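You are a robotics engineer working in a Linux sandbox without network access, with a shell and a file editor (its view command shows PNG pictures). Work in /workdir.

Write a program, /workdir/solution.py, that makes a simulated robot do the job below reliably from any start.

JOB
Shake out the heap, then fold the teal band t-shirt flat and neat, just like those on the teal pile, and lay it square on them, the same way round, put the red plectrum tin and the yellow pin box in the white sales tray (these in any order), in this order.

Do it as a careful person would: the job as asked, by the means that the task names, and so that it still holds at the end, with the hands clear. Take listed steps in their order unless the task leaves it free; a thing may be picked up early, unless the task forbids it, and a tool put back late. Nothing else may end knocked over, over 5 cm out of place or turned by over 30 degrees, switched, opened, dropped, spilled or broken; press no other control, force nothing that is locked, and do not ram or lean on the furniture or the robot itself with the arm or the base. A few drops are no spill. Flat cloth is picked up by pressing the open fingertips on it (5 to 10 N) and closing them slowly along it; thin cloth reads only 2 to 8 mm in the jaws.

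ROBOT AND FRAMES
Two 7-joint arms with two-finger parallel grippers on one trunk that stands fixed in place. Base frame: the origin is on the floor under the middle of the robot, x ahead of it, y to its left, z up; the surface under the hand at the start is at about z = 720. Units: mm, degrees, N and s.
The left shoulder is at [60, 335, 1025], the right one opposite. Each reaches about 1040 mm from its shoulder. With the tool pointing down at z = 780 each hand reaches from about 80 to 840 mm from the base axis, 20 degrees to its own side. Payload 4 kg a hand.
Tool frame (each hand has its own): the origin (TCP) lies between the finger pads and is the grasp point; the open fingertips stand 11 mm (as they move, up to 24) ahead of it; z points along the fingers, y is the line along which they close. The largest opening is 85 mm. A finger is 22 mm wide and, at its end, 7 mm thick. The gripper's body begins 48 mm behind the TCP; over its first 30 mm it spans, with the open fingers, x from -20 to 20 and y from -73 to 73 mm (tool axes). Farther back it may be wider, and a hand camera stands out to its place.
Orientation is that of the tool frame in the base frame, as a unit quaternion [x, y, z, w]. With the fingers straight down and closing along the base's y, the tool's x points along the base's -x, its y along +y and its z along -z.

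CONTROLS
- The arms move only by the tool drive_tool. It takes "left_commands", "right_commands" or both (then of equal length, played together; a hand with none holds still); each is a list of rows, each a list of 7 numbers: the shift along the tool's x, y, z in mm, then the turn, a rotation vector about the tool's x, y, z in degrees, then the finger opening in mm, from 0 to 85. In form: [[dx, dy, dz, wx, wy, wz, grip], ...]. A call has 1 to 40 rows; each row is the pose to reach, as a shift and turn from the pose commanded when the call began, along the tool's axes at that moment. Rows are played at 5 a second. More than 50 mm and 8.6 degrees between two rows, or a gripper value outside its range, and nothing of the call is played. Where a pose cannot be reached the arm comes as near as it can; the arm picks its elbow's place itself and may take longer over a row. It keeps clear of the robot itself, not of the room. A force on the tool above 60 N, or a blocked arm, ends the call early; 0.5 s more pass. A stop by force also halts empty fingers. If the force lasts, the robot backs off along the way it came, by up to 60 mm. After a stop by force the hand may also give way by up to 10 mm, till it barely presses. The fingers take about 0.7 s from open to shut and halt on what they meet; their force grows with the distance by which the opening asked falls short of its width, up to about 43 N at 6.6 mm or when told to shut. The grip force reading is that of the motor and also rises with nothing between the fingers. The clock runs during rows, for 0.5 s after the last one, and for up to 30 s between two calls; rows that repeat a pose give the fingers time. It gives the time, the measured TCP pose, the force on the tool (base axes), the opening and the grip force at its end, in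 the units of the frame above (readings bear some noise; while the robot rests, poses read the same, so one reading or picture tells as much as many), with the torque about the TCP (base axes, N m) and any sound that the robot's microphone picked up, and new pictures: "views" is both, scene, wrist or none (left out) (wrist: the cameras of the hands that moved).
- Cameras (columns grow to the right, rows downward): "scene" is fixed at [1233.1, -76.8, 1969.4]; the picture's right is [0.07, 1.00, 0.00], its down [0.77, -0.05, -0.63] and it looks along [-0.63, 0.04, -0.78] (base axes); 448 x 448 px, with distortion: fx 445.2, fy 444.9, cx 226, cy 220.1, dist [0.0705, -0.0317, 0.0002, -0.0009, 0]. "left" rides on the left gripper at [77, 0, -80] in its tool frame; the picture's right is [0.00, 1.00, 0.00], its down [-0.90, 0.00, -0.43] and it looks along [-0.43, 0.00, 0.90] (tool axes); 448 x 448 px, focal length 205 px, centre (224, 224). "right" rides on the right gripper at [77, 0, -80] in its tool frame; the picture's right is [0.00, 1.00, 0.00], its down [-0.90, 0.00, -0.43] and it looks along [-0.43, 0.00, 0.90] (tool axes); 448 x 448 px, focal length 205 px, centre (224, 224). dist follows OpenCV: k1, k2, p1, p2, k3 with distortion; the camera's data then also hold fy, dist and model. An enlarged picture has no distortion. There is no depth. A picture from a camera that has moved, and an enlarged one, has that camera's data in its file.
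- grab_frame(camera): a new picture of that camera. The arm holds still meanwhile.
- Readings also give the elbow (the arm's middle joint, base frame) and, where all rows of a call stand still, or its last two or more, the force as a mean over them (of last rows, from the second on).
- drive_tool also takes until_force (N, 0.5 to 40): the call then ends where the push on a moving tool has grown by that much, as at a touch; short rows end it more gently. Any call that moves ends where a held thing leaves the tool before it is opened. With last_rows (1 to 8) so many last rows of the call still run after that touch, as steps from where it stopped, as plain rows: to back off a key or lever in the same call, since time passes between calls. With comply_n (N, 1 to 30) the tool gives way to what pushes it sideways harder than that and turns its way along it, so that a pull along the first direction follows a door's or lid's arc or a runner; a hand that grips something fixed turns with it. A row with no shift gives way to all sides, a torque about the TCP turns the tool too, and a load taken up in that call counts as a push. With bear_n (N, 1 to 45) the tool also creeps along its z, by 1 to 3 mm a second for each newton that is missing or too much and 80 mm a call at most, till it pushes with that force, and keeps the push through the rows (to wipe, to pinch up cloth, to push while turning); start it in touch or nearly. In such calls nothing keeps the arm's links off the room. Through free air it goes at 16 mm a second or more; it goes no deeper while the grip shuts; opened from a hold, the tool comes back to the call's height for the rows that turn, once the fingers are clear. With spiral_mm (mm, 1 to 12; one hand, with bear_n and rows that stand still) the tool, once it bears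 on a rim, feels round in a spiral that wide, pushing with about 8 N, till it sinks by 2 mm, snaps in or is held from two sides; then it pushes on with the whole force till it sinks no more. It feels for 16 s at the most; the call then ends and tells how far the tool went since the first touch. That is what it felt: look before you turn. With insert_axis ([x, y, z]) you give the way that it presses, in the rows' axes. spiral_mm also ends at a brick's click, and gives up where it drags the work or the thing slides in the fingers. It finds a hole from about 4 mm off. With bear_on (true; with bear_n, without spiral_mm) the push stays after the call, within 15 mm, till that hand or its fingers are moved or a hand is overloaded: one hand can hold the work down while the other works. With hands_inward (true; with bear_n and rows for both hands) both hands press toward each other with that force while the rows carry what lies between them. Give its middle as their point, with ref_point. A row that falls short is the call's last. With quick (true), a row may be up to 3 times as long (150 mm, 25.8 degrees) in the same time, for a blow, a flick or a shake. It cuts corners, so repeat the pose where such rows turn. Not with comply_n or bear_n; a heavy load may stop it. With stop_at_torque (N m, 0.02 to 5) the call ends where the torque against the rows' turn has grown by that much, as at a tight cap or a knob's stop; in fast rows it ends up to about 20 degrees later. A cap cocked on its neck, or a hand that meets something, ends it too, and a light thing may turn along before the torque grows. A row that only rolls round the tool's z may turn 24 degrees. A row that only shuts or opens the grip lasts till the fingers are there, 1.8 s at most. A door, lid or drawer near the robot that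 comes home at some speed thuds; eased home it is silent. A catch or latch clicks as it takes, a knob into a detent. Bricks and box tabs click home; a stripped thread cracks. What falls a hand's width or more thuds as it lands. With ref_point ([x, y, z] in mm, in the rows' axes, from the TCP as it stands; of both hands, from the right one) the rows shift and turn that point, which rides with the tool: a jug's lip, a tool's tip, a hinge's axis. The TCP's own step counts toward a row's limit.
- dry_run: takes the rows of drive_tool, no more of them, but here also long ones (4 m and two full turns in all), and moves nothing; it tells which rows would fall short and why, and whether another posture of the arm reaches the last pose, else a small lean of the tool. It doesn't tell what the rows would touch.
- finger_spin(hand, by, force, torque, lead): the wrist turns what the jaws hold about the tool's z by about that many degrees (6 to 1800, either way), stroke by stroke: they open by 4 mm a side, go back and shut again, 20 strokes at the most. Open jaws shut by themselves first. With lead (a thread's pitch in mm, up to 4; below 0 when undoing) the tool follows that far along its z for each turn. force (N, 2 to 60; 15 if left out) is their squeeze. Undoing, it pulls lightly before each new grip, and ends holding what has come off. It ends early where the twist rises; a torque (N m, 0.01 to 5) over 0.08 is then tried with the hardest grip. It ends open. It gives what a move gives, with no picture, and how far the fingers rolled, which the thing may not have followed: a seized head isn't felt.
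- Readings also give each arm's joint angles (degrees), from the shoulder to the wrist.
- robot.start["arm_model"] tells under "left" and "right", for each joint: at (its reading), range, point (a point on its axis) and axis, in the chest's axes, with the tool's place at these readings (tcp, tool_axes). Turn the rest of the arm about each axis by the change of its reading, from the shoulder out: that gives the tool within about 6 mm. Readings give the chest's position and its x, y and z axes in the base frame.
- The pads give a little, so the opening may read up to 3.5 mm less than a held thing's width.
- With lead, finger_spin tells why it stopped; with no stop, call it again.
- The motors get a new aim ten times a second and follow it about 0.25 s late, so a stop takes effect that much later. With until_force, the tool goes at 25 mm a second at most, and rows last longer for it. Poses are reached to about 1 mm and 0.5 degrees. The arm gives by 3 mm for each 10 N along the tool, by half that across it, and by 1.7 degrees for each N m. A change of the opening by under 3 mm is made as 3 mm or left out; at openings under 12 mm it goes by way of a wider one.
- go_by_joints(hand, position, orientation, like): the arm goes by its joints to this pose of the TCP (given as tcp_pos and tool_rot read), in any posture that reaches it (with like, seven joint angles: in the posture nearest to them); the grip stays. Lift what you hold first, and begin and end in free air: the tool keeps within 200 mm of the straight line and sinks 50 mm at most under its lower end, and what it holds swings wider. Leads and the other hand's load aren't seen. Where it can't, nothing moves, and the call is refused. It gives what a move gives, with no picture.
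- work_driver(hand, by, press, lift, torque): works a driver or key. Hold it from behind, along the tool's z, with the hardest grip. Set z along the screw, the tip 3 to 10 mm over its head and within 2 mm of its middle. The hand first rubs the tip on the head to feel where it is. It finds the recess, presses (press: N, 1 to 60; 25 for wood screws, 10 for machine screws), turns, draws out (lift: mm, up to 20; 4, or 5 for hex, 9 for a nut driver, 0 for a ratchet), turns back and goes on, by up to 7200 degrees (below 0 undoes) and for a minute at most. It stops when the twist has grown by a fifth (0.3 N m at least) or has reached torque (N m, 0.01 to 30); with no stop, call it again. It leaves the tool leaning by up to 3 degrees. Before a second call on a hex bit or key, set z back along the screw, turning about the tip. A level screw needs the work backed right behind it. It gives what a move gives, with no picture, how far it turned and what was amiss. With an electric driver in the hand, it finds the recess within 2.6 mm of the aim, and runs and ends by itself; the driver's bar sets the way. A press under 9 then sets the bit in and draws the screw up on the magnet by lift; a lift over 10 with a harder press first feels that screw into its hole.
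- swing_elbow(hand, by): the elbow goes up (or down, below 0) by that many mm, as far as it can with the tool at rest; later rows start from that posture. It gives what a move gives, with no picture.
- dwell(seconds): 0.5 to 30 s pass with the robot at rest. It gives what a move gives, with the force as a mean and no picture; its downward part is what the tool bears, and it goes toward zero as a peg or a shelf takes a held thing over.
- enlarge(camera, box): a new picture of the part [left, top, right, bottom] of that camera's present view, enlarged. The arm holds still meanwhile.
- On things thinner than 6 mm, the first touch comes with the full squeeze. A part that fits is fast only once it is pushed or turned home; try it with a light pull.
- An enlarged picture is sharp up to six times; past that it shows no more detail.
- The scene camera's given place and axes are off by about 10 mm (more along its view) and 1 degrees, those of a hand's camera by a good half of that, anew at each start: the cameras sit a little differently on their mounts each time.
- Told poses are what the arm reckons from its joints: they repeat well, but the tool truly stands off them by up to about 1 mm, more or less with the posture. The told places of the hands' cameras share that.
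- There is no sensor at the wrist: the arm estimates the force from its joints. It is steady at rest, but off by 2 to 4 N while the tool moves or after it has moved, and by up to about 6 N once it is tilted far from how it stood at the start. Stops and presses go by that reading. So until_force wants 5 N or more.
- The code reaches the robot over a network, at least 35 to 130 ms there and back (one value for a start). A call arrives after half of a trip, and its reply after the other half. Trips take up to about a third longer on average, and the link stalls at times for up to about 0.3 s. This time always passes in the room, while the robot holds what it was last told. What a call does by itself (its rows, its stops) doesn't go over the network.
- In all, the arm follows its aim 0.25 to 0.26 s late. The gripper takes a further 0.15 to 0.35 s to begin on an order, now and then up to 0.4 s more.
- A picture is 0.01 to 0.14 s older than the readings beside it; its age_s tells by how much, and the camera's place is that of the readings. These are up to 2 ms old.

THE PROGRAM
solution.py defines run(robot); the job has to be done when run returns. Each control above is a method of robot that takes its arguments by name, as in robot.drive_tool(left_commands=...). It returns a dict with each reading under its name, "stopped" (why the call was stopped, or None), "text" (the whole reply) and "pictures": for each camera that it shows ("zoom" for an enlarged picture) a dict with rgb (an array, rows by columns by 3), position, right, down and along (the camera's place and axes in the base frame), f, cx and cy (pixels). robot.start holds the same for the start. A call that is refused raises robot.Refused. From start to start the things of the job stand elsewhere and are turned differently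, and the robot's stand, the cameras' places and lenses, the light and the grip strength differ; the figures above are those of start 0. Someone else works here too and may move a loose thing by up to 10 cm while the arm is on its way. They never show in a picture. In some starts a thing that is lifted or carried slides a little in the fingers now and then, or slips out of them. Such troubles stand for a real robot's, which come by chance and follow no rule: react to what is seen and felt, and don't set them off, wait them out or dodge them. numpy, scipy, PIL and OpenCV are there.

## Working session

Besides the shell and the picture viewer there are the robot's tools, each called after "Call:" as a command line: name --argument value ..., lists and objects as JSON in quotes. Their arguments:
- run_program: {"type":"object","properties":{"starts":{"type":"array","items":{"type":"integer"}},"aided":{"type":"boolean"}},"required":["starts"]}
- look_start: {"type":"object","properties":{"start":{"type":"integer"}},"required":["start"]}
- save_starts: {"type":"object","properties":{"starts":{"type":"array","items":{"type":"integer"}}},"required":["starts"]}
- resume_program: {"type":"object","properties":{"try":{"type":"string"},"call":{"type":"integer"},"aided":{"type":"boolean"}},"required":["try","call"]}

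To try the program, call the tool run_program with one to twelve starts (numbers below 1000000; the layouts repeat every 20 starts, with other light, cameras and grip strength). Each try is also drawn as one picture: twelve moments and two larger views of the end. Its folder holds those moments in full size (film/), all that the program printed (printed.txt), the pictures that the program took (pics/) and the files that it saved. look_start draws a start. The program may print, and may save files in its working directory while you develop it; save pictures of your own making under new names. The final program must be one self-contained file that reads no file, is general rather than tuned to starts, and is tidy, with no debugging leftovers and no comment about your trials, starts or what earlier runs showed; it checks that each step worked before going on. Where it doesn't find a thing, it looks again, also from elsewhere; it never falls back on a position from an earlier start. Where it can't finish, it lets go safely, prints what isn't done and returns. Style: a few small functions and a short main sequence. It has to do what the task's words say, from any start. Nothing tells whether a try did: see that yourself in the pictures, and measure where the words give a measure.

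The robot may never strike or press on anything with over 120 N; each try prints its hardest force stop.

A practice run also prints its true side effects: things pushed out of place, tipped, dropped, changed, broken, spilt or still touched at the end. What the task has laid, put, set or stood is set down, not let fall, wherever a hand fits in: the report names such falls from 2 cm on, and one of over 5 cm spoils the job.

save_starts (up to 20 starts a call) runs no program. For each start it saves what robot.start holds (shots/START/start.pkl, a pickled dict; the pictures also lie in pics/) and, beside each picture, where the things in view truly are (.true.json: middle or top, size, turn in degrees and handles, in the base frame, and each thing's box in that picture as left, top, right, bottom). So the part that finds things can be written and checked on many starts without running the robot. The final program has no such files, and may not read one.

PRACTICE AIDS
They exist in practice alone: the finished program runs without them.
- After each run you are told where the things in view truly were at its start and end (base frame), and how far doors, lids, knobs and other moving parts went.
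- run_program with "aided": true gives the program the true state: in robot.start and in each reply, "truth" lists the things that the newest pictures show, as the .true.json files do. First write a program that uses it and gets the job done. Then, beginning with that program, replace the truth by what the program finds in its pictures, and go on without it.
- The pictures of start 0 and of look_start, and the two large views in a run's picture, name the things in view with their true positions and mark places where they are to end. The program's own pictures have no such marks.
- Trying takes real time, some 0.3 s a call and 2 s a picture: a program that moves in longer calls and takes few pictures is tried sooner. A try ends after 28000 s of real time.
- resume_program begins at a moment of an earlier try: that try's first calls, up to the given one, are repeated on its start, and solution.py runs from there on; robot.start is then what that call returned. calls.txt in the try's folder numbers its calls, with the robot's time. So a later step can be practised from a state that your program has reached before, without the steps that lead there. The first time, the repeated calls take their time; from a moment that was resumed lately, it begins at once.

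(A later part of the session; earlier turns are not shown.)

```bash
cd /workdir && cat dev/steps.py dev/things.py dev/dbg.py
```

```text
ROUNDED_EDGES = np.array([5.0, 9.0])


class Pile:
    """The pile of folded shirts: where it was at first (home), where it is now (frame), its height and its board."""

    def __init__(self, job, hand, near):
        self.hand, guess = hand, job.bench.z + 100
        view = self.look(job, near, guess)
        self.top = feel_top(job.arms, hand, teal_top(view, near, guess, job.bench.ahead)[0].origin, guess)
        self.home, flat_part = teal_top(view, near, self.top, job.bench.ahead)
        self.size = flat_part + ROUNDED_EDGES
        board, size = board_under(view, self.home, job.bench)
        self.frame, self.board_middle, self.board_size = self.home, self.home.local(board.origin), size

    def look(self, job, near, z):
        job.arms.move({OTHER[self.hand]: job.rest(OTHER[self.hand])})
        return look_down(job.eyes, at(near - 30 * job.bench.ahead, z - 30), job.bench.left, 240, [self.hand])[0]

    def find(self, job, extra=0):
        """Looks where the pile's top, higher by extra, is now. Gives its size."""
        view = self.look(job, self.frame.origin, self.top)
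        self.frame, size = teal_top(view, self.frame.origin, self.top + extra, self.frame.axis)
        return size

    def floor(self, bench, place):
        """The height of the board or the table, whichever is under that place."""
        return bench.z + BOARD_HEIGHT * (np.abs(self.frame.local(place) - self.board_middle) < self.board_size / 2).all()


def board_shift(job):
    """The least push of the board that brings the pile within reach of both hands."""
    pile, hand = job.pile.frame, OTHER[job.pile.hand]
    grip, shoulder = pile.spot(55, 62 * SIDE[hand]), job.arms.shoulder[hand][:2]
    across = bearing(SIDE[hand] * pile.left)
    way = heading(across + np.clip(wrap(bearing(SIDE[hand] * job.bench.left) + 20 * SIDE[hand] - across), -20, 20))
    if np.linalg.norm(grip - shoulder) < 975:
        return NOWHERE
    return way * min(range(0, 260, 10), key=lambda far: max(np.linalg.norm(grip + far * way - shoulder), 960))


def creep(arms, hand, place, force):
    """Moves the hand slowly toward place until it meets that force. Tells whether it did."""
    p = arms.pose(hand)
    spots = np.linspace(p.place, place, int(np.linalg.norm(place - p.place) / 8) + 2)[1:]
    return arms.play({hand: [Pose(spot, p.yaw, p.lean, p.grip) for spot in spots]}, until_force=force)["stopped"]


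def push_board(job, shift):
    """Slides the board by shift, with the shut fingers against its side."""
    arms, pile, hand, way = job.arms, job.pile, job.pile.hand, unit(shift)
    normal = pile.frame.left * np.sign(pile.frame.left @ way)
    start = job.bench.above(pile.frame.spot(*pile.board_middle + [10, 0]) - way * (pile.board_size[1] / 2 + 40) / (way @ normal), 12)
    tilt = 10 * (arms.outward(hand, start) @ normal) * normal
    leans = [arms.least_lean(hand, start + at(far, 0), pile.frame.axis, tilt) for far in (NOWHERE, shift + 50 * way)]
    if any(lean is None for lean in leans):
        raise Trouble("the board is out of reach")
    lean, yaw = max(leans, key=np.linalg.norm), arms.easy_yaw(hand, start)
    yaw += wrap(bearing(normal) - yaw)
    arms.move({hand: [Pose(at(arms.place(hand), job.bench.z + 220)), *[Pose(start + [0, 0, rise], yaw, lean, 0) for rise in (200, 35)]],
               OTHER[hand]: job.rest(OTHER[hand])})
    felt = not creep(arms, hand, start, 10) and creep(arms, hand, start + at(70 * way, 0), 6)
    slid = felt and not creep(arms, hand, arms.place(hand) + at(shift, 0), 35)
    arms.move({hand: [Pose(arms.place(hand) - at(back * normal, -rise), None, lean) for back, rise in ((25, 0), (35, 200))]})
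    if not slid:
        raise Trouble("the board would not slide")
    pile.frame = Frame(pile.frame.origin + shift, pile.frame.axis)


def return_board(job, extra):
    """Slides the board back to where it was."""
    for _ in range(3):
        shift = job.pile.home.origin - job.pile.frame.origin
        across = job.pile.frame.left * (job.pile.frame.left @ shift)
        if np.linalg.norm(across) < 20:
            return
        push_board(job, across + (shift - across) * min(1, 0.5 * np.linalg.norm(across) / np.linalg.norm(shift - across)))
        job.pile.find(job, extra)


def stack(job, packet, size):
    """Lays the folded shirt on the pile; a board that is too far off is first slid nearer."""
    pile, shift = job.pile, board_shift(job)
    if shift.any():
        lack = 275 - SIDE[pile.hand] * packet.local(pile.frame.origin + shift)[1]
        if lack > 0:
            goal = Frame(packet.spot(0, -SIDE[pile.hand] * (lack + 20)), packet.axis)
            carry(job, packet, size, goal, job.bench.z)
            packet, size = find_packet(job, goal)
        push_board(job, shift)
    pile.find(job)
    carry(job, packet, size, pile.frame, pile.top)
    pile.find(job, 15)


def find_thing(job, name, near):
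    """The frame of a small thing, from a look at where it is expected or from wider looks round that."""
    pile = job.pile
    for along, side, radius in ((0, 0, 130), (-60, 0, 220), (0, 110, 220), (0, -110, 220), (110, 0, 220)):
        target = near + along * pile.frame.axis + side * pile.frame.left
        view = look_down(job.eyes, job.bench.above(target, BOARD_HEIGHT + 15), pile.frame.left, radius, [pile.hand])[0]
        frame = spot_thing(name, view, near, pile.floor(job.bench, near))
        if frame is not None:
            return spot_thing(name, view, frame.origin, pile.floor(job.bench, frame.origin)) or frame
    raise Trouble(f"the {name} is not in sight")


def grip_pose(job, place, height, closing, opening):
    """Fingers that close along that line and lean toward the pile, so that the camera stays clear of it."""
    ahead = leftward(closing) * np.sign(leftward(closing) @ job.pile.frame.axis)
    return Pose(at(place, job.pile.floor(job.bench, place) + height), job.arms.easy_yaw(job.pile.hand, place, closing), 22 * ahead, opening)


def check_thing(job, name):
    if abs(job.arms.opening(job.pile.hand) - SIZES[name][1] + 1) > 4:
        raise Trouble(f"the {name} is not in the fingers")


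def take_thing(job, name, frame):
    arms, hand, width = job.arms, job.pile.hand, SIZES[name][1]
    pose = grip_pose(job, frame.origin, 7, job.pile.frame.left if name == TIN else frame.left, width + 12)
    arms.move({hand: [Pose(pose.place + [0, 0, rise], pose.yaw, pose.lean, pose.grip) for rise in (90, 25)]})
    if creep(arms, hand, pose.place, 8) and arms.place(hand)[2] > pose.place[2] + 6:
        raise Trouble(f"the fingers met something at the {name}")
    arms.move({hand: [Pose(grip=width - 8)] * 4})
    check_thing(job, name)


def lay_in_tray(job, name, tray, end):
    """Carries the thing low over the rim to that end of the tray and sets it down by touch."""
    arms, hand = job.arms, job.pile.hand
    pose = grip_pose(job, tray.spot(end * (47 - SIZES[name][1] / 2), 0), TRAY_FLOOR + 7, tray.axis, None)
    high = max(pose.place[2] + 22, arms.place(hand)[2] + 8)
    arms.move({hand: [Pose(at(arms.place(hand), high), None, arms.pose(hand).lean, step=20), Pose(at(pose.place, high), pose.yaw, pose.lean, step=30)]})
    check_thing(job, name)
    creep(arms, hand, pose.place - [0, 0, 4], 6)


def release(job):
    """Sets down what the fingers hold, opens them a little and lifts them away."""
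    arms, hand = job.arms, job.pile.hand
    if arms.opening(hand) > arms.grip[hand] + 3 and arms.reading[hand + "_ft_force"][2] < 4:
        creep(arms, hand, at(arms.place(hand), job.pile.floor(job.bench, arms.place(hand)) + 3), 6)
    p = arms.pose(hand)
    arms.move({hand: [Pose(grip=min(85, arms.opening(hand) + 8))] * 4 + [Pose(p.place + [0, 0, rise], None, p.lean, step=30) for rise in (30, 110)]})


def in_tray(name, thing, tray):
    return (np.abs(tray.local(thing.origin)) < np.array(SIZES[TRAY][:2]) / 2 - SIZES[name][1] / 2 + 2).all()


def fill_tray(job):
    """Puts the tin at the tray's far end and the box at the other, each until it is seen to lie there."""
    near = dict.fromkeys((TRAY, TIN, BOX), job.pile.frame.spot(-165, 0))
    for _ in range(8):
        seen = {name: find_thing(job, name, place) for name, place in near.items()}
        near = {name: frame.origin for name, frame in seen.items()}
        missing = [name for name in (TIN, BOX) if not in_tray(name, seen[name], seen[TRAY])]
        if not missing:
            return
        name = missing[0]
        end = -np.sign(seen[TRAY].local(near[BOX if name == TIN else TIN])[0])
        try:
            take_thing(job, name, find_thing(job, name, near[name]))
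            lay_in_tray(job, name, seen[TRAY], end)
            near[name] = near[TRAY]
        except Trouble as trouble:
            print(f"Trying again, as {trouble}.")
        release(job)
    raise Trouble("the tin and the box are not both in the tray")


# ---------------------------------------------------------------- the job

def shirt_onto_pile(job, tries=4):
    for attempt in range(tries):
        try:
            take_side(job) if attempt else take_heap(job)
            shake_out(job, 540 if attempt else 340)
            return stack(job, *fold(job, lay_flat(job)))
        except Trouble as trouble:
            print(f"Starting the shirt again, as {trouble}.")
            set_down(job)
            return_board(job, 0)
    raise Trouble("the shirt is not folded and on the pile")


def run(robot):
    arms = Arms(robot)
    try:
        job = Job(arms)
        shirt_onto_pile(job)
        return_board(job, 15)
        fill_tray(job)
        arms.move({h: job.rest(h) for h in HANDS})
    except (Trouble, robot.Refused) as trouble:
        print(f"Not done: {trouble}.")


# ---------------------------------------------------------------- the pile, its board and the small things

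TIN, BOX, TRAY = "red plectrum tin", "yellow pin box", "white sales tray"
SIZES = {TIN: (42, 42, 20), BOX: (46, 34, 22), TRAY: (130, 75, 16)}
BOARD_HEIGHT, TRAY_FLOOR = 28.0, 4.0


def colour_of(name, rgb):
    """How red, yellow or white each cell is."""
    r, g, b = channels(rgb)
    if name == TRAY:
        return np.minimum(r, b) / 255
    return np.maximum(r - np.maximum(g, b) if name == TIN else np.minimum(r, g) - b, 0) / (r + g + b + 40)


def shape_of(grid, blob):
    """The frame along the longer side of the blob's tightest box, that box's sides, and the share of it that is filled."""
    middle, sides, turn = cv2.minAreaRect(grid.points[blob].astype(np.float32))
    frame, sides = Frame(middle, heading(turn + 90 * (sides[1] > sides[0]))), np.sort(sides)[::-1] + grid.cell / 2
    return frame, sides, blob.sum() * grid.cell ** 2 / sides.prod()


def spot_thing(name, view, near, floor):
    """The frame of the blob round near that has the thing's colour and is most like it in shape, or None."""
    grid, size, found = Grid(near, 240, cell=1), np.array(SIZES[name][:2]), []
    rgb, shown = view.from_above(grid, floor + SIZES[name][2])
    colour = colour_of(name, rgb) * shown
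    for level in np.linspace(0.2, 0.95, 11) if name == TRAY else np.linspace(0.08, 0.38, 11):
        for blob in blobs(morph(ndimage.binary_fill_holes(morph(colour > level, cv2.MORPH_CLOSE, 3)), cv2.MORPH_OPEN, 3), 0.25 * size.prod()):
            frame, sides, filled = shape_of(grid, blob)
            misfit = np.abs(sides - size - 1).max() / (5 + 0.07 * size[0]) + 3 * abs(filled - (0.8 if name == TIN else 0.97))
            if misfit < 1.3 and shown[morph(blob, cv2.MORPH_DILATE, 3)].all():
                found.append((misfit + np.linalg.norm(frame.origin - near) / 300, frame))
    return min(found, key=lambda f: f[0], default=(0, None))[1]


def teal_top(view, near, z, ahead):
    """The frame and size of the teal top at height z that is nearest to near."""
    grid = Grid(near, 300)
    rgb, shown = view.from_above(grid, z)
    parts = blobs(morph(is_teal(rgb) & shown, cv2.MORPH_CLOSE, 2), 15000 / CELL ** 2)
    if not parts:
        raise Trouble("the pile is not in sight")
    return box_round(min((grid.points[part] for part in parts), key=lambda p: np.linalg.norm(p.mean(axis=0) - near)), ahead, 44)


def board_under(view, pile, bench):
    """The frame and size of the board on which the pile lies."""
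    grid = Grid(pile.origin, 300, pile.axis)
    things = things_on_table([view], grid, bench.z + BOARD_HEIGHT, pile.spot(0, 270)) & (bench.depth(grid.points) > 15)
    under = np.linalg.norm(grid.points - pile.origin, axis=-1) < 80
    parts = [part for part in blobs(morph(things, cv2.MORPH_OPEN, 5), 1) if part[under].any()]
    if not parts:
        raise Trouble("the board is not in sight")
    return box_round(grid.points[parts[0]], pile.axis, 2)


# ---- development aids ----
import time as _time, pickle as _pickle, traceback as _tb
_T0 = _time.time(); _LOG = open("log.txt", "w"); _print = print; SCENE = {}; JOB = []
def log(*a):
    _print(*a, file=_LOG, flush=True)
def print(*a):
    log("PRINT", *a); _print(*a)
def truth(r, name="teal band t-shirt"):
    for x in r.get("truth") or []:
        if x["name"] == name: return x
class Spy:
    def __init__(s, robot):
        s.r = robot; s.start = dict(robot.start); s.Refused = robot.Refused; s.n = 0; s.last = dict(robot.start); s.seen = []
        if "arm_model" in s.start and all(h in s.start.get("pictures", {}) for h in ("left", "right", "scene")): SCENE["view"] = View(s.start["pictures"]["scene"])
        else:
            p = dict(f=205.1, cx=224., cy=224., rgb=np.zeros((448, 448, 3)))
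            s.start.update({"arm_model": {"left": {"point": [0, [60, 335, 0]]}, "right": {"point": [0, [60, -335, 0]]}}, "pictures": {"left": p, "right": p}})
    def __getattr__(s, name):
        f = getattr(s.r, name)
        def call(**kw):
            r = f(**kw); s.n += 1; s.last.update(r)
            t = truth(r); s.seen += r.get('truth') or []
            who = "/".join(x.name for x in _tb.extract_stack() if x.filename.endswith("solution.py") and x.name not in ("call", "move", "play", "run", "move_both", "<lambda>", "<listcomp>", "<dictcomp>", "retry", "shirt_onto_pile", "close_up", "look_down", "__init__", "wrapped", "<module>"))
            if name in ("grab_frame", "enlarge"):
                for c, p in r["pictures"].items():
                    p = dict(p, hand=kw["camera"], tool=s.last.get(kw["camera"] + "_tool_rot"), all=r.get("truth"), who=who, mount=JOB[0].eyes.mount.get(kw["camera"]) if JOB else None)
                    _pickle.dump((p, t), open(f"pic{s.n:03d}.pkl", "wb"))
                log(f"#{s.n} {name} {kw.get('camera')}", *([t["own_corners"], t["neck"], t["lies_open"], t["top_z"]] if t else ["-", "-"]), "@" + who)
            else:
                hs = [h for h in ("left", "right") if h + "_commands" in kw or kw.get("hand") == h] or ["left", "right"]
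                extra = [l for l in r["text"].split("\n") if not l.startswith(("left_", "right_", "chest", "time_s", "left joints", "right joints", "stops so far"))]
                n = max([len(kw.get(h + "_commands", [])) for h in hs])
                log(f"#{s.n} t={r['time_s']} real={_time.time()-_T0:.0f} n={n}", *[f"{h[0]} {r[h+'_tcp_pos']} F{r[h+'_ft_force']} o={r[h+'_opening']} q={[round(q) for q in r[h+'_joint angles']]}" for h in hs], *["!" + e for e in extra if e], "@" + who)
            return r
        return call
def snap(job, target=None, radius=290):
    target = job.bench.above(job.work.spot(215, 0), 20) if target is None else target
    v = SCENE["view"]; c = v.pixels(target); r = min(220, int(radius * v.focal / np.linalg.norm(target - v.origin)))
    x, y = np.clip(c - r, 0, 448 - 2 * r).astype(int).tolist()
    job.arms.robot.enlarge(camera="scene", box=[x, y, x + 2 * r, y + 2 * r])
def flat(o):
    return {k: ("F", v.origin, v.axis) if isinstance(v, Frame) else v for k, v in o.__dict__.items() if k not in ("arms", "eyes", "bench", "pile", "outline", "grid", "gaps")}
def dump(job):
    _pickle.dump((flat(job), flat(job.bench), flat(job.pile), job.eyes.mount, SCENE["view"].picture | {"rgb": None}), open("bench.pkl", "wb"))
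def restore(arms, text):
    import zlib, base64
    j, b, p, mount, scene = _pickle.loads(zlib.decompress(base64.b64decode(text)))
    p.setdefault("board_size", np.array([320, p.get("board_width", 0)]))
    def make(cls, d):
        o = cls.__new__(cls); o.__dict__.update({k: Frame(*v[1:]) if isinstance(v, tuple) and v[0] == "F" else v for k, v in d.items()}); return o
    job = make(Job, j); job.arms, job.eyes, job.bench, job.pile, job.outline = arms, Eyes(arms), make(Bench, b), make(Pile, p), None
    job.eyes.mount = mount; b = job.bench; b.grid = Grid(b.origin + 400 * b.ahead, 700, b.ahead, 4)
    taken = morph(b.things, cv2.MORPH_CLOSE, 10) | b.board; b.gaps = (ndimage.distance_transform_edt(~taken) - ndimage.distance_transform_edt(taken)) * 4
    SCENE["view"] = View(scene); JOB[:] = [job]; dump(job)
    return job
def side_view(job, target, radius=140, hand="left"):
    arms = job.arms; left = SIDE[hand] * job.bench.left
    lean = -50 * left; place = target + at(230 * left, 30 if target[2] < 780 else 10)
    try:
        arms.move({hand: [Pose(place + [0, 0, 150], arms.easy_yaw(hand, place, job.bench.ahead), lean), Pose(place, None, lean)]})
        job.eyes.close_up(hand, target, radius)
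    except Trouble as t: log("no side view", t)
def after(name, hook):
    real = globals()[name]
    def wrapped(*a, **k):
        out = real(*a, **k); hook(out, *a, **k); return out
    globals()[name] = wrapped
_init = Job.__init__
def _job_init(job, arms):
    _init(job, arms); JOB[:] = [job]; dump(job); p = job.pile
    log("table", round(job.bench.z, 1), job.bench.origin.round(), round(bearing(job.bench.ahead), 1), "landing", job.landing.origin.round(), "work", job.work.origin.round(),
        "pile", p.frame.origin.round(), round(bearing(p.frame.axis), 1), p.size.round(), round(p.top, 1), "board", p.board_middle.round(), p.board_size.round(), "shift", board_shift(job).round())
Job.__init__ = _job_init
after("box_round", lambda out, *a: log("box", out[0].origin.round(), round(bearing(out[0].axis), 1), out[1].round()))
after("find_thing", lambda out, job, name, *a: log("found", name, out.origin.round(1), round(bearing(out.axis))))
after("lies_flat", lambda out, o, f: log("flat", out, f.origin.round(), round(bearing(f.axis), 1), "print", o.print_shows))
_hem = Outline.hem
def _hem2(o, way):
    out = _hem(o, way); log("likeness", round(out[0], 2), way.round()); return out
Outline.hem = _hem2
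def widths(job, f):
    a, b = f.local(job.outline.points).T
    log("widths", [(k, round(b[abs(a - k) < 6].max(initial=0)), round(b[abs(a - k) < 6].min(initial=0))) for k in (30, 100, 170, 250, 330, 400)], round(a.min()), round(a.max()))
after("pinch_sides", lambda out, *a: log("pinched", [v.round() for v in out.values()]))
_fih = fold_in_half
def fold_in_half(job, f, *a):
    widths(job, f); return _fih(job, f, *a)
SIZE_PLAY = 40
after("carry", lambda out, job, p, s, goal, top: (job.arms.move({h: job.rest(h) for h in HANDS}), snap(job, at(goal.origin, top), 170), side_view(job, at(goal.origin, top + 15), 130) if top > 750 else None))
after("teal_top", lambda out, *a: log("top", out[0].origin.round(), round(bearing(out[0].axis), 1), out[1].round()))
_sop = shirt_onto_pile
def shirt_onto_pile(job):
    try: _sop(job, TRIES)
    except Trouble as t: print("GAVE UP", t)
TRIES = 1
_run = run
def run(robot):
    _run(Spy(robot))
```

```bash
cd /workdir && cat dev/vision.py dev/calib.py dev/survey1.py dev/survey2.py dev/survey3.py dev/shape.py
```

```text
# ---------------------------------------------------------------- pictures

CAMERA_IN_TOOL = np.array([77.0, 0.0, -80.0]) - TIPS
CAMERA_AXES_IN_TOOL = np.array([[0, 1, 0], [-0.9026, 0, -0.4305], [-0.4305, 0, 0.9026]])
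CELL = 2.0


class View:
    """A picture with its camera. The mount's error (shift in mm, turn in degrees, tool axes) is taken out."""

    def __init__(self, picture, hand=None, tool=None, mount=np.zeros(6)):
        self.picture, self.rgb, self.hand, self.tool = picture, picture["rgb"], hand, tool
        self.focal, self.middle = picture["f"], np.array([picture["cx"], picture["cy"]]) - 0.5
        self.correct(mount)

    def correct(self, mount):
        self.origin = np.array(self.picture["position"], float)
        self.axes = np.array([self.picture[k] for k in ("right", "down", "along")], float)
        if self.tool is not None:
            self.origin = self.origin + self.tool.apply(mount[:3])
            self.axes = Rotation.from_rotvec(self.tool.apply(mount[3:]), degrees=True).apply(self.axes)

    def pixels(self, points):
        seen = (points - self.origin) @ self.axes.T
        return self.middle + self.focal * seen[..., :2] / np.maximum(seen[..., 2:], 1e-3)

    def rays(self, pixels):
        flat = (np.asarray(pixels, float) - self.middle) / self.focal
        return np.concatenate([flat, np.ones_like(flat[..., :1])], axis=-1) @ self.axes

    def on_level(self, pixels, z):
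        rays = self.rays(pixels)
        return self.origin[:2] + rays[..., :2] * (z - self.origin[2]) / rays[..., 2:]

    def from_above(self, grid, z):
        """The picture laid on the grid at height z, and where it is neither cut off nor hidden by the fingers."""
        points = np.dstack([grid.points, np.full(grid.points.shape[:2], z)]).astype(np.float32)
        pixels = self.pixels(points).astype(np.float32)
        shown = ((pixels > 0) & (pixels < np.array(self.rgb.shape[1::-1]) - 1)).all(axis=-1)
        if self.tool is not None:
            right, down, along = np.moveaxis((points - self.origin) @ self.tool.apply(CAMERA_AXES_IN_TOOL).T, -1, 0)
            shown &= (down < 0.1 * along) | ((np.abs(right) < 0.25 * along) & (down < 0.6 * along))
        return cv2.remap(self.rgb, pixels, None, cv2.INTER_LINEAR), shown


class Grid:
    """A square of level cells; rows run along ahead, columns to its left."""

    def __init__(self, middle, half, ahead=(1.0, 0.0), cell=CELL):
        self.cell, self.axes = cell, np.array([ahead, leftward(ahead)], float)
        self.corner = np.asarray(middle, float)[:2] - half * self.axes.sum(axis=0)
        self.points = self.place(np.moveaxis(np.indices((int(2 * half / cell),) * 2), 0, -1))

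    def place(self, cells):
        return self.corner + np.asarray(cells) * self.cell @ self.axes

    def cells(self, places):
        return (np.asarray(places) - self.corner) @ self.axes.T / self.cell


def channels(rgb):
    return np.moveaxis(cv2.GaussianBlur(rgb, (3, 3), 0.7).astype(np.float32), -1, 0)


def is_teal(rgb):
    r, g, b = channels(rgb)
    return (g - r > 0.1 * (g + r) + 3) & (b < 1.3 * g) & (b > 0.6 * g)


def is_wood(rgb):
    r, g, b = channels(rgb)
    return (r - b > 0.12 * (r + b)) & (r > 0.95 * g) & (g > 0.52 * r) & (b > 0.22 * r) & (r > 45)


def disc(radius):
    return cv2.getStructuringElement(cv2.MORPH_ELLIPSE, (2 * int(radius) + 1,) * 2)


def morph(mask, how, radius):
    return cv2.morphologyEx(mask.astype(np.uint8), how, disc(radius)) > 0


def blobs(mask, least):
    """The connected parts with at least so many cells, holes filled, the largest first."""
    count, labels, stats, _ = cv2.connectedComponentsWithStats(mask.astype(np.uint8))
    order = [i for i in np.argsort(-stats[:, cv2.CC_STAT_AREA]) if i and stats[i, cv2.CC_STAT_AREA] >= least]
    return [ndimage.binary_fill_holes(labels == i) for i in order]


class Eyes:
    """Aims the hand cameras and takes their pictures."""

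    def __init__(self, arms):
        self.arms, self.mount = arms, {h: np.zeros(6) for h in HANDS}

    def view(self, hand, picture):
        return View(picture, hand, self.arms.rotation(hand), self.mount[hand])

    def whole(self, hand):
        return self.view(hand, self.arms.robot.grab_frame(camera=hand)["pictures"][hand])

    def close_up(self, hand, target, radius):
        tool = self.arms.rotation(hand)
        rim = np.array([target + at(radius * heading(a), 0) for a in range(0, 360, 30)])
        seen = tool.inv().apply(rim - self.arms.place(hand)) - CAMERA_IN_TOOL
        seen = seen @ CAMERA_AXES_IN_TOOL.T
        lens = self.arms.lens[hand]
        pixels = lens["middle"] + lens["focal"] * seen[:, :2] / np.maximum(seen[:, 2:], 1)
        side = int(np.clip(np.ptp(pixels, axis=0).max(), lens["size"] / 6, lens["size"]))
        corner = np.clip((pixels.min(axis=0) + pixels.max(axis=0) - side) / 2, 0, lens["size"] - side).astype(int)
        reply = self.arms.robot.enlarge(camera=hand, box=[*corner.tolist(), *(corner + side).tolist()])
        return self.view(hand, reply["pictures"]["zoom"])

    def aim(self, hand, target, offset, yaw):
        """The pose with the camera at target + offset, or as near as the arm gets, looking at target."""
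        camera = target + np.asarray(offset, float)
        inward = -at(self.arms.outward(hand, camera), 0)
        for back, up in sorted(product(range(-100, 500, 20), range(-100, 201, 20)), key=lambda s: np.hypot(*s)):
            spot = camera + back * inward + [0, 0, up]
            sight = unit(target - spot)
            lean = unit(sight[:2]) * np.degrees(np.arccos(-sight[2])) - 7 * heading(yaw)
            place = spot - tool_rotation(yaw, lean).apply(CAMERA_IN_TOOL)
            if self.arms.reaches(hand, place, lean):
                return Pose(place, yaw, lean, 85)
        raise Trouble(f"the {hand} camera cannot be aimed at {target.round()}")


def shared_marks(first, second, grid, z):
    """Pixels of the same marks in two views, and for those on bare wood the direction across its grain (else zero)."""
    maps, usable, wood = [], True, True
    for view in (first, second):
        rgb, shown = view.from_above(grid, z)
        tone = np.log(channels(rgb).sum(axis=0) + 20)
        maps.append(np.clip(128 + 500 * (tone - cv2.GaussianBlur(tone, (0, 0), 8)), 0, 255).astype(np.uint8))
        usable, wood = usable & morph(shown, cv2.MORPH_ERODE, 10), wood & morph(is_wood(rgb), cv2.MORPH_ERODE, 10)
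    marks = cv2.goodFeaturesToTrack(maps[0], 300, 0.001, 12, mask=usable.astype(np.uint8), blockSize=9)
    if marks is None:
        return np.zeros((3, 0, 2))
    there, found, _ = cv2.calcOpticalFlowPyrLK(*maps, marks, None, winSize=(21, 21))
    back = cv2.calcOpticalFlowPyrLK(*maps[::-1], there, None, winSize=(21, 21))[0]
    marks, there, back = (cells[:, 0, ::-1] for cells in (marks, there, back))
    index = tuple(marks.astype(int).T)
    across = wood[index][:, None] * cv2.cornerEigenValsAndVecs(maps[0], 21, 5)[index][:, [3, 2]]
    good = (found[:, 0] > 0) & (np.linalg.norm(back - marks, axis=1) < 0.3)
    good &= np.abs(((there - marks) * across).sum(axis=1)) * grid.cell < 26
    places = [np.insert(grid.place(cells[good]), 2, z, axis=1) for cells in (marks, there)]
    return first.pixels(places[0]), second.pixels(places[1]), across[good] @ grid.axes


def mount_errors(pairs, table):
    """The errors of both camera mounts that make the rays to shared marks meet, those on wood at the table."""
    def misfit(errors, slack):
        mounts, gaps = dict(zip(HANDS, errors.reshape(2, 6))), [errors / likely]
        for first, second, here, there, across in pairs:
            for view in (first, second):
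                view.correct(mounts[view.hand])
            apart = ((first.on_level(here, table) - second.on_level(there, table)) * across).sum(axis=1)
            normal = np.cross(first.rays(here), second.rays(there))
            skew = normal @ (second.origin - first.origin) / np.linalg.norm(normal, axis=1)
            gaps.append(np.arctan(np.where(across.any(axis=1), apart, skew) / slack))
        return np.concatenate(gaps)

    errors, likely = np.zeros(12), np.tile([5, 5, 5, 0.5, 0.5, 0.5], 2)
    for slack in (10, 4, 2):
        errors = optimize.least_squares(misfit, errors, args=(slack,), max_nfev=12).x
    return dict(zip(HANDS, errors.reshape(2, 6)))


def teal_things(views, table):
    """Rough places of the heap (teal with bare table round it) and the pile (teal with a board round it)."""
    grid, found = Grid((300, 0), 1200, cell=6), []
    for view in views:
        rgb, shown = view.from_above(grid, table + 55)
        wood = is_wood(rgb)
        for blob in blobs(morph(is_teal(rgb) & shown, cv2.MORPH_CLOSE, 1), 9000 / 36):
            ring = morph(blob, cv2.MORPH_DILATE, 6) & ~morph(blob, cv2.MORPH_DILATE, 1) & shown
            around = morph(blob, cv2.MORPH_DILATE, 25) & ~blob & shown
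            if wood[around].mean() > 0.3:
                found.append((wood[ring].mean(), grid.points[blob].mean(axis=0)))
    bare, heap = max(found, key=lambda f: f[0], default=(0, None))
    piles = [place for share, place in found if share < 0.6 and np.linalg.norm(place - heap) > 300]
    return (heap, np.median(piles, axis=0)) if bare > 0.6 and piles else None


def near_edge(views, heap, pile, table):
    """The direction into the table and the point of its near edge before the gap between heap and pile."""
    middle = (heap + pile) / 2
    grid = Grid(middle, 360, leftward(unit(pile - heap)) * np.sign(leftward(pile - heap) @ middle), 3)
    step, count = 0, 0
    for view in views:
        rgb, shown = view.from_above(grid, table)
        r, g, b = np.log(channels(rgb) + 6)
        shown = morph(shown & ~is_teal(rgb), cv2.MORPH_ERODE, 3)
        step, count = step + shown * np.clip(np.gradient(2 * r - b, axis=0), -0.1, 0.1), count + shown
    offsets, lines = grid.points - middle, []
    for turn in np.arange(-25, 25, 0.5):
        ahead = heading(bearing(grid.axes[0]) + turn)
        gap = np.abs(offsets @ leftward(ahead)) < 250
        rows = np.clip(offsets[gap] @ ahead / -3, 0, 120).astype(int)
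        rise = np.bincount(rows, step[gap], 121) / (np.bincount(rows, count[gap], 121) + 60)
        lines += [(rise[row], -3 * (row + 0.5), ahead) for row in range(1, 120)]
    strongest = max(line[0] for line in lines)
    first = max(depth for rise, depth, _ in lines if rise > 0.6 * strongest)
    _, depth, ahead = max((line for line in lines if line[1] > first - 20), key=lambda line: line[0])
    return ahead, middle + depth * ahead


def things_on_table(views, grid, table, bare):
    """The cells that more of the views than not show in another colour than the bare place has."""
    votes = 0
    for view in views:
        rgb, shown = view.from_above(grid, table)
        r, g, b = np.log(channels(rgb) + 4)
        sample = shown & (np.linalg.norm(grid.points - bare, axis=-1) < 120)
        if sample.any():
            warm, green = r - b, g - 0.62 * r - 0.38 * b
            glare = (g > np.median(g[sample]) + 0.1) & (warm > 0.05)
            odd = (warm < 0.5 * np.median(warm[sample])) & ~glare | (np.abs(green - np.median(green[sample])) > 0.13)
            votes = votes + shown * np.where(odd, 1.01, -1)
    return votes > 0


class Bench:
    """The table top. Places on it are told by their depth from the near edge and their distance left of the origin."""

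    def __init__(self, z, ahead, origin, views):
        self.z, self.ahead, self.left, self.origin = z, ahead, leftward(ahead), origin
        self.grid = Grid(origin + 400 * ahead, 700, ahead, 4)
        self.things = things_on_table(views, self.grid, z, origin + 150 * ahead) & (self.depth(self.grid.points) > 20)
        self.things = morph(self.things, cv2.MORPH_OPEN, 1)
        self.board = self.things

    def sort_things(self, heap, pile):
        """Forgets the heap and notes which of the other things is the board."""
        count, labels = cv2.connectedComponents(self.things.astype(np.uint8))
        near = [np.isin(labels, labels[self.things & (np.linalg.norm(self.grid.points - p, axis=-1) < 60)]) for p in (heap, pile)]
        self.things, self.board = self.things & ~near[0], ndimage.binary_fill_holes(near[1])
        taken = morph(self.things, cv2.MORPH_CLOSE, 10) | self.board
        self.gaps = (ndimage.distance_transform_edt(~taken) - ndimage.distance_transform_edt(taken)) * self.grid.cell

    def lookup(self, layer, places):
        return ndimage.map_coordinates(layer.astype(float), np.moveaxis(self.grid.cells(places), -1, 0), order=1, mode="nearest")

    def clearance(self, places):
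        return self.lookup(self.gaps, np.reshape(places, (-1, 2))).min()

    def depth(self, places):
        return (np.asarray(places)[..., :2] - self.origin) @ self.ahead

    def spot(self, depth, side):
        return self.origin + depth * self.ahead + side * self.left

    def above(self, place, height):
        return at(place, self.z + height)


def feel_top(arms, hand, place, guess):
    """The height of the top at that place, by a light touch."""
    arms.move({hand: [Pose(at(place, guess + 100), grip=0), Pose(at(place, guess + 30))], OTHER[hand]: [rest_pose(arms, OTHER[hand], at(place, guess))]})
    start = arms.pose(hand)
    path = [Pose(start.place - [0, 0, 5 * k], start.yaw, start.lean, 0) for k in range(1, 17)]
    if not arms.play({hand: path}, until_force=7)["stopped"]:
        raise Trouble("no top was felt")
    return arms.place(hand)[2] - tip_drop(start.lean)


def tip_drop(lean):
    """How far the edge of a leaning fingertip is below its middle."""
    return 11 * np.sin(np.radians(np.hypot(*lean)))


def rest_pose(arms, hand, busy):
    """High up on the hand's own side, well away from a place on the table where the other hand works."""
    side = SIDE[hand] * max(SIDE[hand] * arms.shoulder[hand][1] + 120, SIDE[hand] * busy[1] + 500)
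    place = np.array([arms.shoulder[hand][0] + 380, side, busy[2] + 380])
    return Pose(place, arms.easy_yaw(hand, place), None, 85)


def look_down(eyes, target, left, radius, hands=HANDS):
    """Close-ups of target by the hands, from either side above it."""
    arms = eyes.arms
    offset = {h: at(SIDE[h] * 170 * left * (len(hands) - 1), 200 + 0.9 * radius) for h in hands}
    arms.move({h: [Pose(at(arms.place(h), max(arms.place(h)[2], target[2] + 110))),
                   eyes.aim(h, target, offset[h], arms.easy_yaw(h, target + offset[h], left))] for h in hands})
    return [eyes.close_up(h, target, radius) for h in hands]


def survey(arms, eyes, pictures):
    """Finds heap and pile, takes the cameras' errors out and maps the table between the two."""
    found = teal_things([eyes.view(h, pictures[h]) for h in HANDS] + [View(pictures["scene"])], TABLE_GUESS)
    if found is None:
        raise Trouble("the heap and the pile were not found")
    heap, pile = found
    middle, left = (heap + pile) / 2, unit(heap - pile) * np.sign(leftward(pile) @ heap)
    ahead = -leftward(left)
    targets = dict(zip(HANDS, sorted((heap, pile), key=lambda p: -p @ left)))
    near = {h: [] for h in HANDS}
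    for turn, depth, inward in ((-90, -100, 0), (90, 50, 0), (0, 0, 110)):
        arms.move({h: [eyes.aim(h, at(p, TABLE_GUESS), at(depth * ahead - SIDE[h] * inward * left, 440),
                                arms.easy_yaw(h, p) + SIDE[h] * turn)] for h, p in targets.items()})
        for h, p in targets.items():
            near[h].append(eyes.close_up(h, at(p, TABLE_GUESS + 30), 240))
    wide = look_down(eyes, at(middle + 40 * ahead, TABLE_GUESS), left, 360) + [eyes.whole(h) for h in HANDS]
    hand = min(HANDS, key=lambda h: abs(np.linalg.norm(middle - arms.shoulder[h][:2]) - 500))
    table = feel_top(arms, hand, middle, TABLE_GUESS)
    pairs = [(a, b, targets[h]) for h in HANDS for a, b in combinations(near[h], 2)] + [(*wide[:2], middle)]
    eyes.mount = mount_errors([(a, b, *shared_marks(a, b, Grid(p, 350), table)) for a, b, p in pairs], table)
    for view in wide:
        view.correct(eyes.mount[view.hand])
    bench = Bench(table, *near_edge(wide[2:], heap, pile, table), wide)
    bench.sort_things(heap, pile)
    return bench, heap, pile


# ---------------------------------------------------------------- the shirt's outline

HEM, HALF_WIDTH = 420.0, 156.0
HALF_SHIRT = np.array([(-1, 0), (-8, 30), (-15, 44), (-1, 60), (31, 128), (85, 250), (171, 198), (161, HALF_WIDTH),
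                       (HEM, HALF_WIDTH), (HEM, 0)])
SHIRT = np.vstack([HALF_SHIRT, HALF_SHIRT[-2:0:-1] * [1, -1]])


class Frame:
    """A level frame: places are told by their distance along its axis and to the left of that."""

    def __init__(self, origin, axis):
        self.origin, self.axis, self.left = np.asarray(origin, float), unit(axis), leftward(unit(axis))

    def spot(self, along, side):
        return self.origin + np.multiply.outer(along, self.axis) + np.multiply.outer(side, self.left)

    def local(self, places):
        return (np.asarray(places)[..., :2] - self.origin) @ np.array([self.axis, self.left]).T


class Outline:
    """The shirt as seen from above."""

    def __init__(self, views, bench, middle, height=3):
        self.grid, self.views = Grid(middle, 480, bench.ahead), views
        allowed = (bench.depth(self.grid.points) > 0) & (bench.lookup(bench.board, self.grid.points) < 0.5)
        cloth, bare, printed = False, False, []
        for view in views:
            rgb, shown = view.from_above(self.grid, bench.z + height)
            teal = is_teal(rgb) & shown & allowed
            filled = ndimage.binary_fill_holes(morph(teal, cv2.MORPH_CLOSE, 2))
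            cloth, bare = cloth | filled, bare | (shown & ~filled)
            printed.append(np.sum(filled & ~teal & (rgb[..., 0] > 0.9 * rgb[..., 1])) * CELL ** 2)
        parts = blobs(morph(cloth & ~bare, cv2.MORPH_OPEN, 1), 5000 / CELL ** 2)
        if not parts:
            raise Trouble("the shirt is not in sight")
        self.mask = min(parts, key=lambda part: np.linalg.norm(self.grid.points[part].mean(axis=0) - middle))
        self.points, self.print_shows = self.grid.points[self.mask], max(printed) > 1500
        self.free = self.points[bench.lookup(bench.gaps, self.points) > 15]
        self.inside = CELL * (ndimage.distance_transform_edt(self.mask) - ndimage.distance_transform_edt(~self.mask))

    def depth_in(self, places):
        return ndimage.map_coordinates(self.inside, np.moveaxis(self.grid.cells(places), -1, 0), order=1, mode="nearest")

    def tip(self, score):
        """The point of the cloth, clear of other things, that scores highest, and the direction from there into the cloth."""
        corner = self.free[np.argmax(score(self.free))]
        return corner, unit(self.points[np.linalg.norm(self.points - corner, axis=1) < 50].mean(axis=0) - corner)

    def hem(self, ahead):
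        """How nearly the end from which the cloth runs ahead has the shape of the hem, and the frame at its middle."""
        fits = []
        for turn in range(-40, 41):
            frame = Frame(np.zeros(2), heading(bearing(ahead) + turn))
            along, side = frame.local(self.points[::3]).T
            end = np.percentile(along, 0.5)
            band = side[along < end + 140]
            low, high = np.percentile(band, [1, 99])
            filled = 3 * len(band) * CELL ** 2 / (140 * max(high - low + 6, 2 * HALF_WIDTH - 20))
            fits.append((filled * min(1, (2 * HALF_WIDTH + 20) / (high - low)), Frame(frame.spot(end, (low + high) / 2), frame.axis)))
        return max(fits, key=lambda fit: fit[0])

    def shirt_frame(self, hem):
        """The frame at the neck, pointing to the hem, in which the flat shirt fits this outline best."""
        rim = np.vstack([np.linspace(a, b, int(np.linalg.norm(b - a) / 8) + 1, endpoint=False)
                         for a, b in zip(SHIRT, np.roll(SHIRT, -1, axis=0))])
        rim = rim[(np.abs(rim[:, 1]) < 170) & (rim[:, 0] < HEM - 30)]

        def placed(p):
            return Frame(p[:2], heading(p[2]))

        fit = np.array([*hem.spot(HEM + 10, 0), bearing(-hem.axis)])
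        for slack in (30, 10, 4):
            fit = optimize.least_squares(lambda p: np.arctan(self.depth_in(placed(p).spot(*rim.T)) / slack), fit,
                                         x_scale=[1, 1, 0.3], max_nfev=25).x
        return placed(fit)

    def edge(self, start, way):
        """The last place on the cloth, going from start along way."""
        places = start + np.outer(np.arange(0, 450.0), way)
        return places[np.argmax(self.depth_in(places) < 0)]

    def reach(self, frame, along, side):
        """How far the cloth extends to one side of the frame's axis, about that far along it."""
        a, b = frame.local(self.points).T
        return (side * b[np.abs(a - along) < 40]).max(initial=0)


def box_round(points, axis, play=20):
    """The frame at the middle of the tightest box round the points that lies near axis, and its length and width."""
    boxes = []
    for turn in np.arange(-play, play + 0.1, 0.5):
        frame = Frame(np.zeros(2), heading(bearing(axis) + turn))
        low, high = np.percentile(frame.local(points), [1, 99], axis=0)
        boxes.append((Frame(frame.spot(*(low + high) / 2), frame.axis), (high - low) / 0.98))
    return min(boxes, key=lambda box: box[1].prod())
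```

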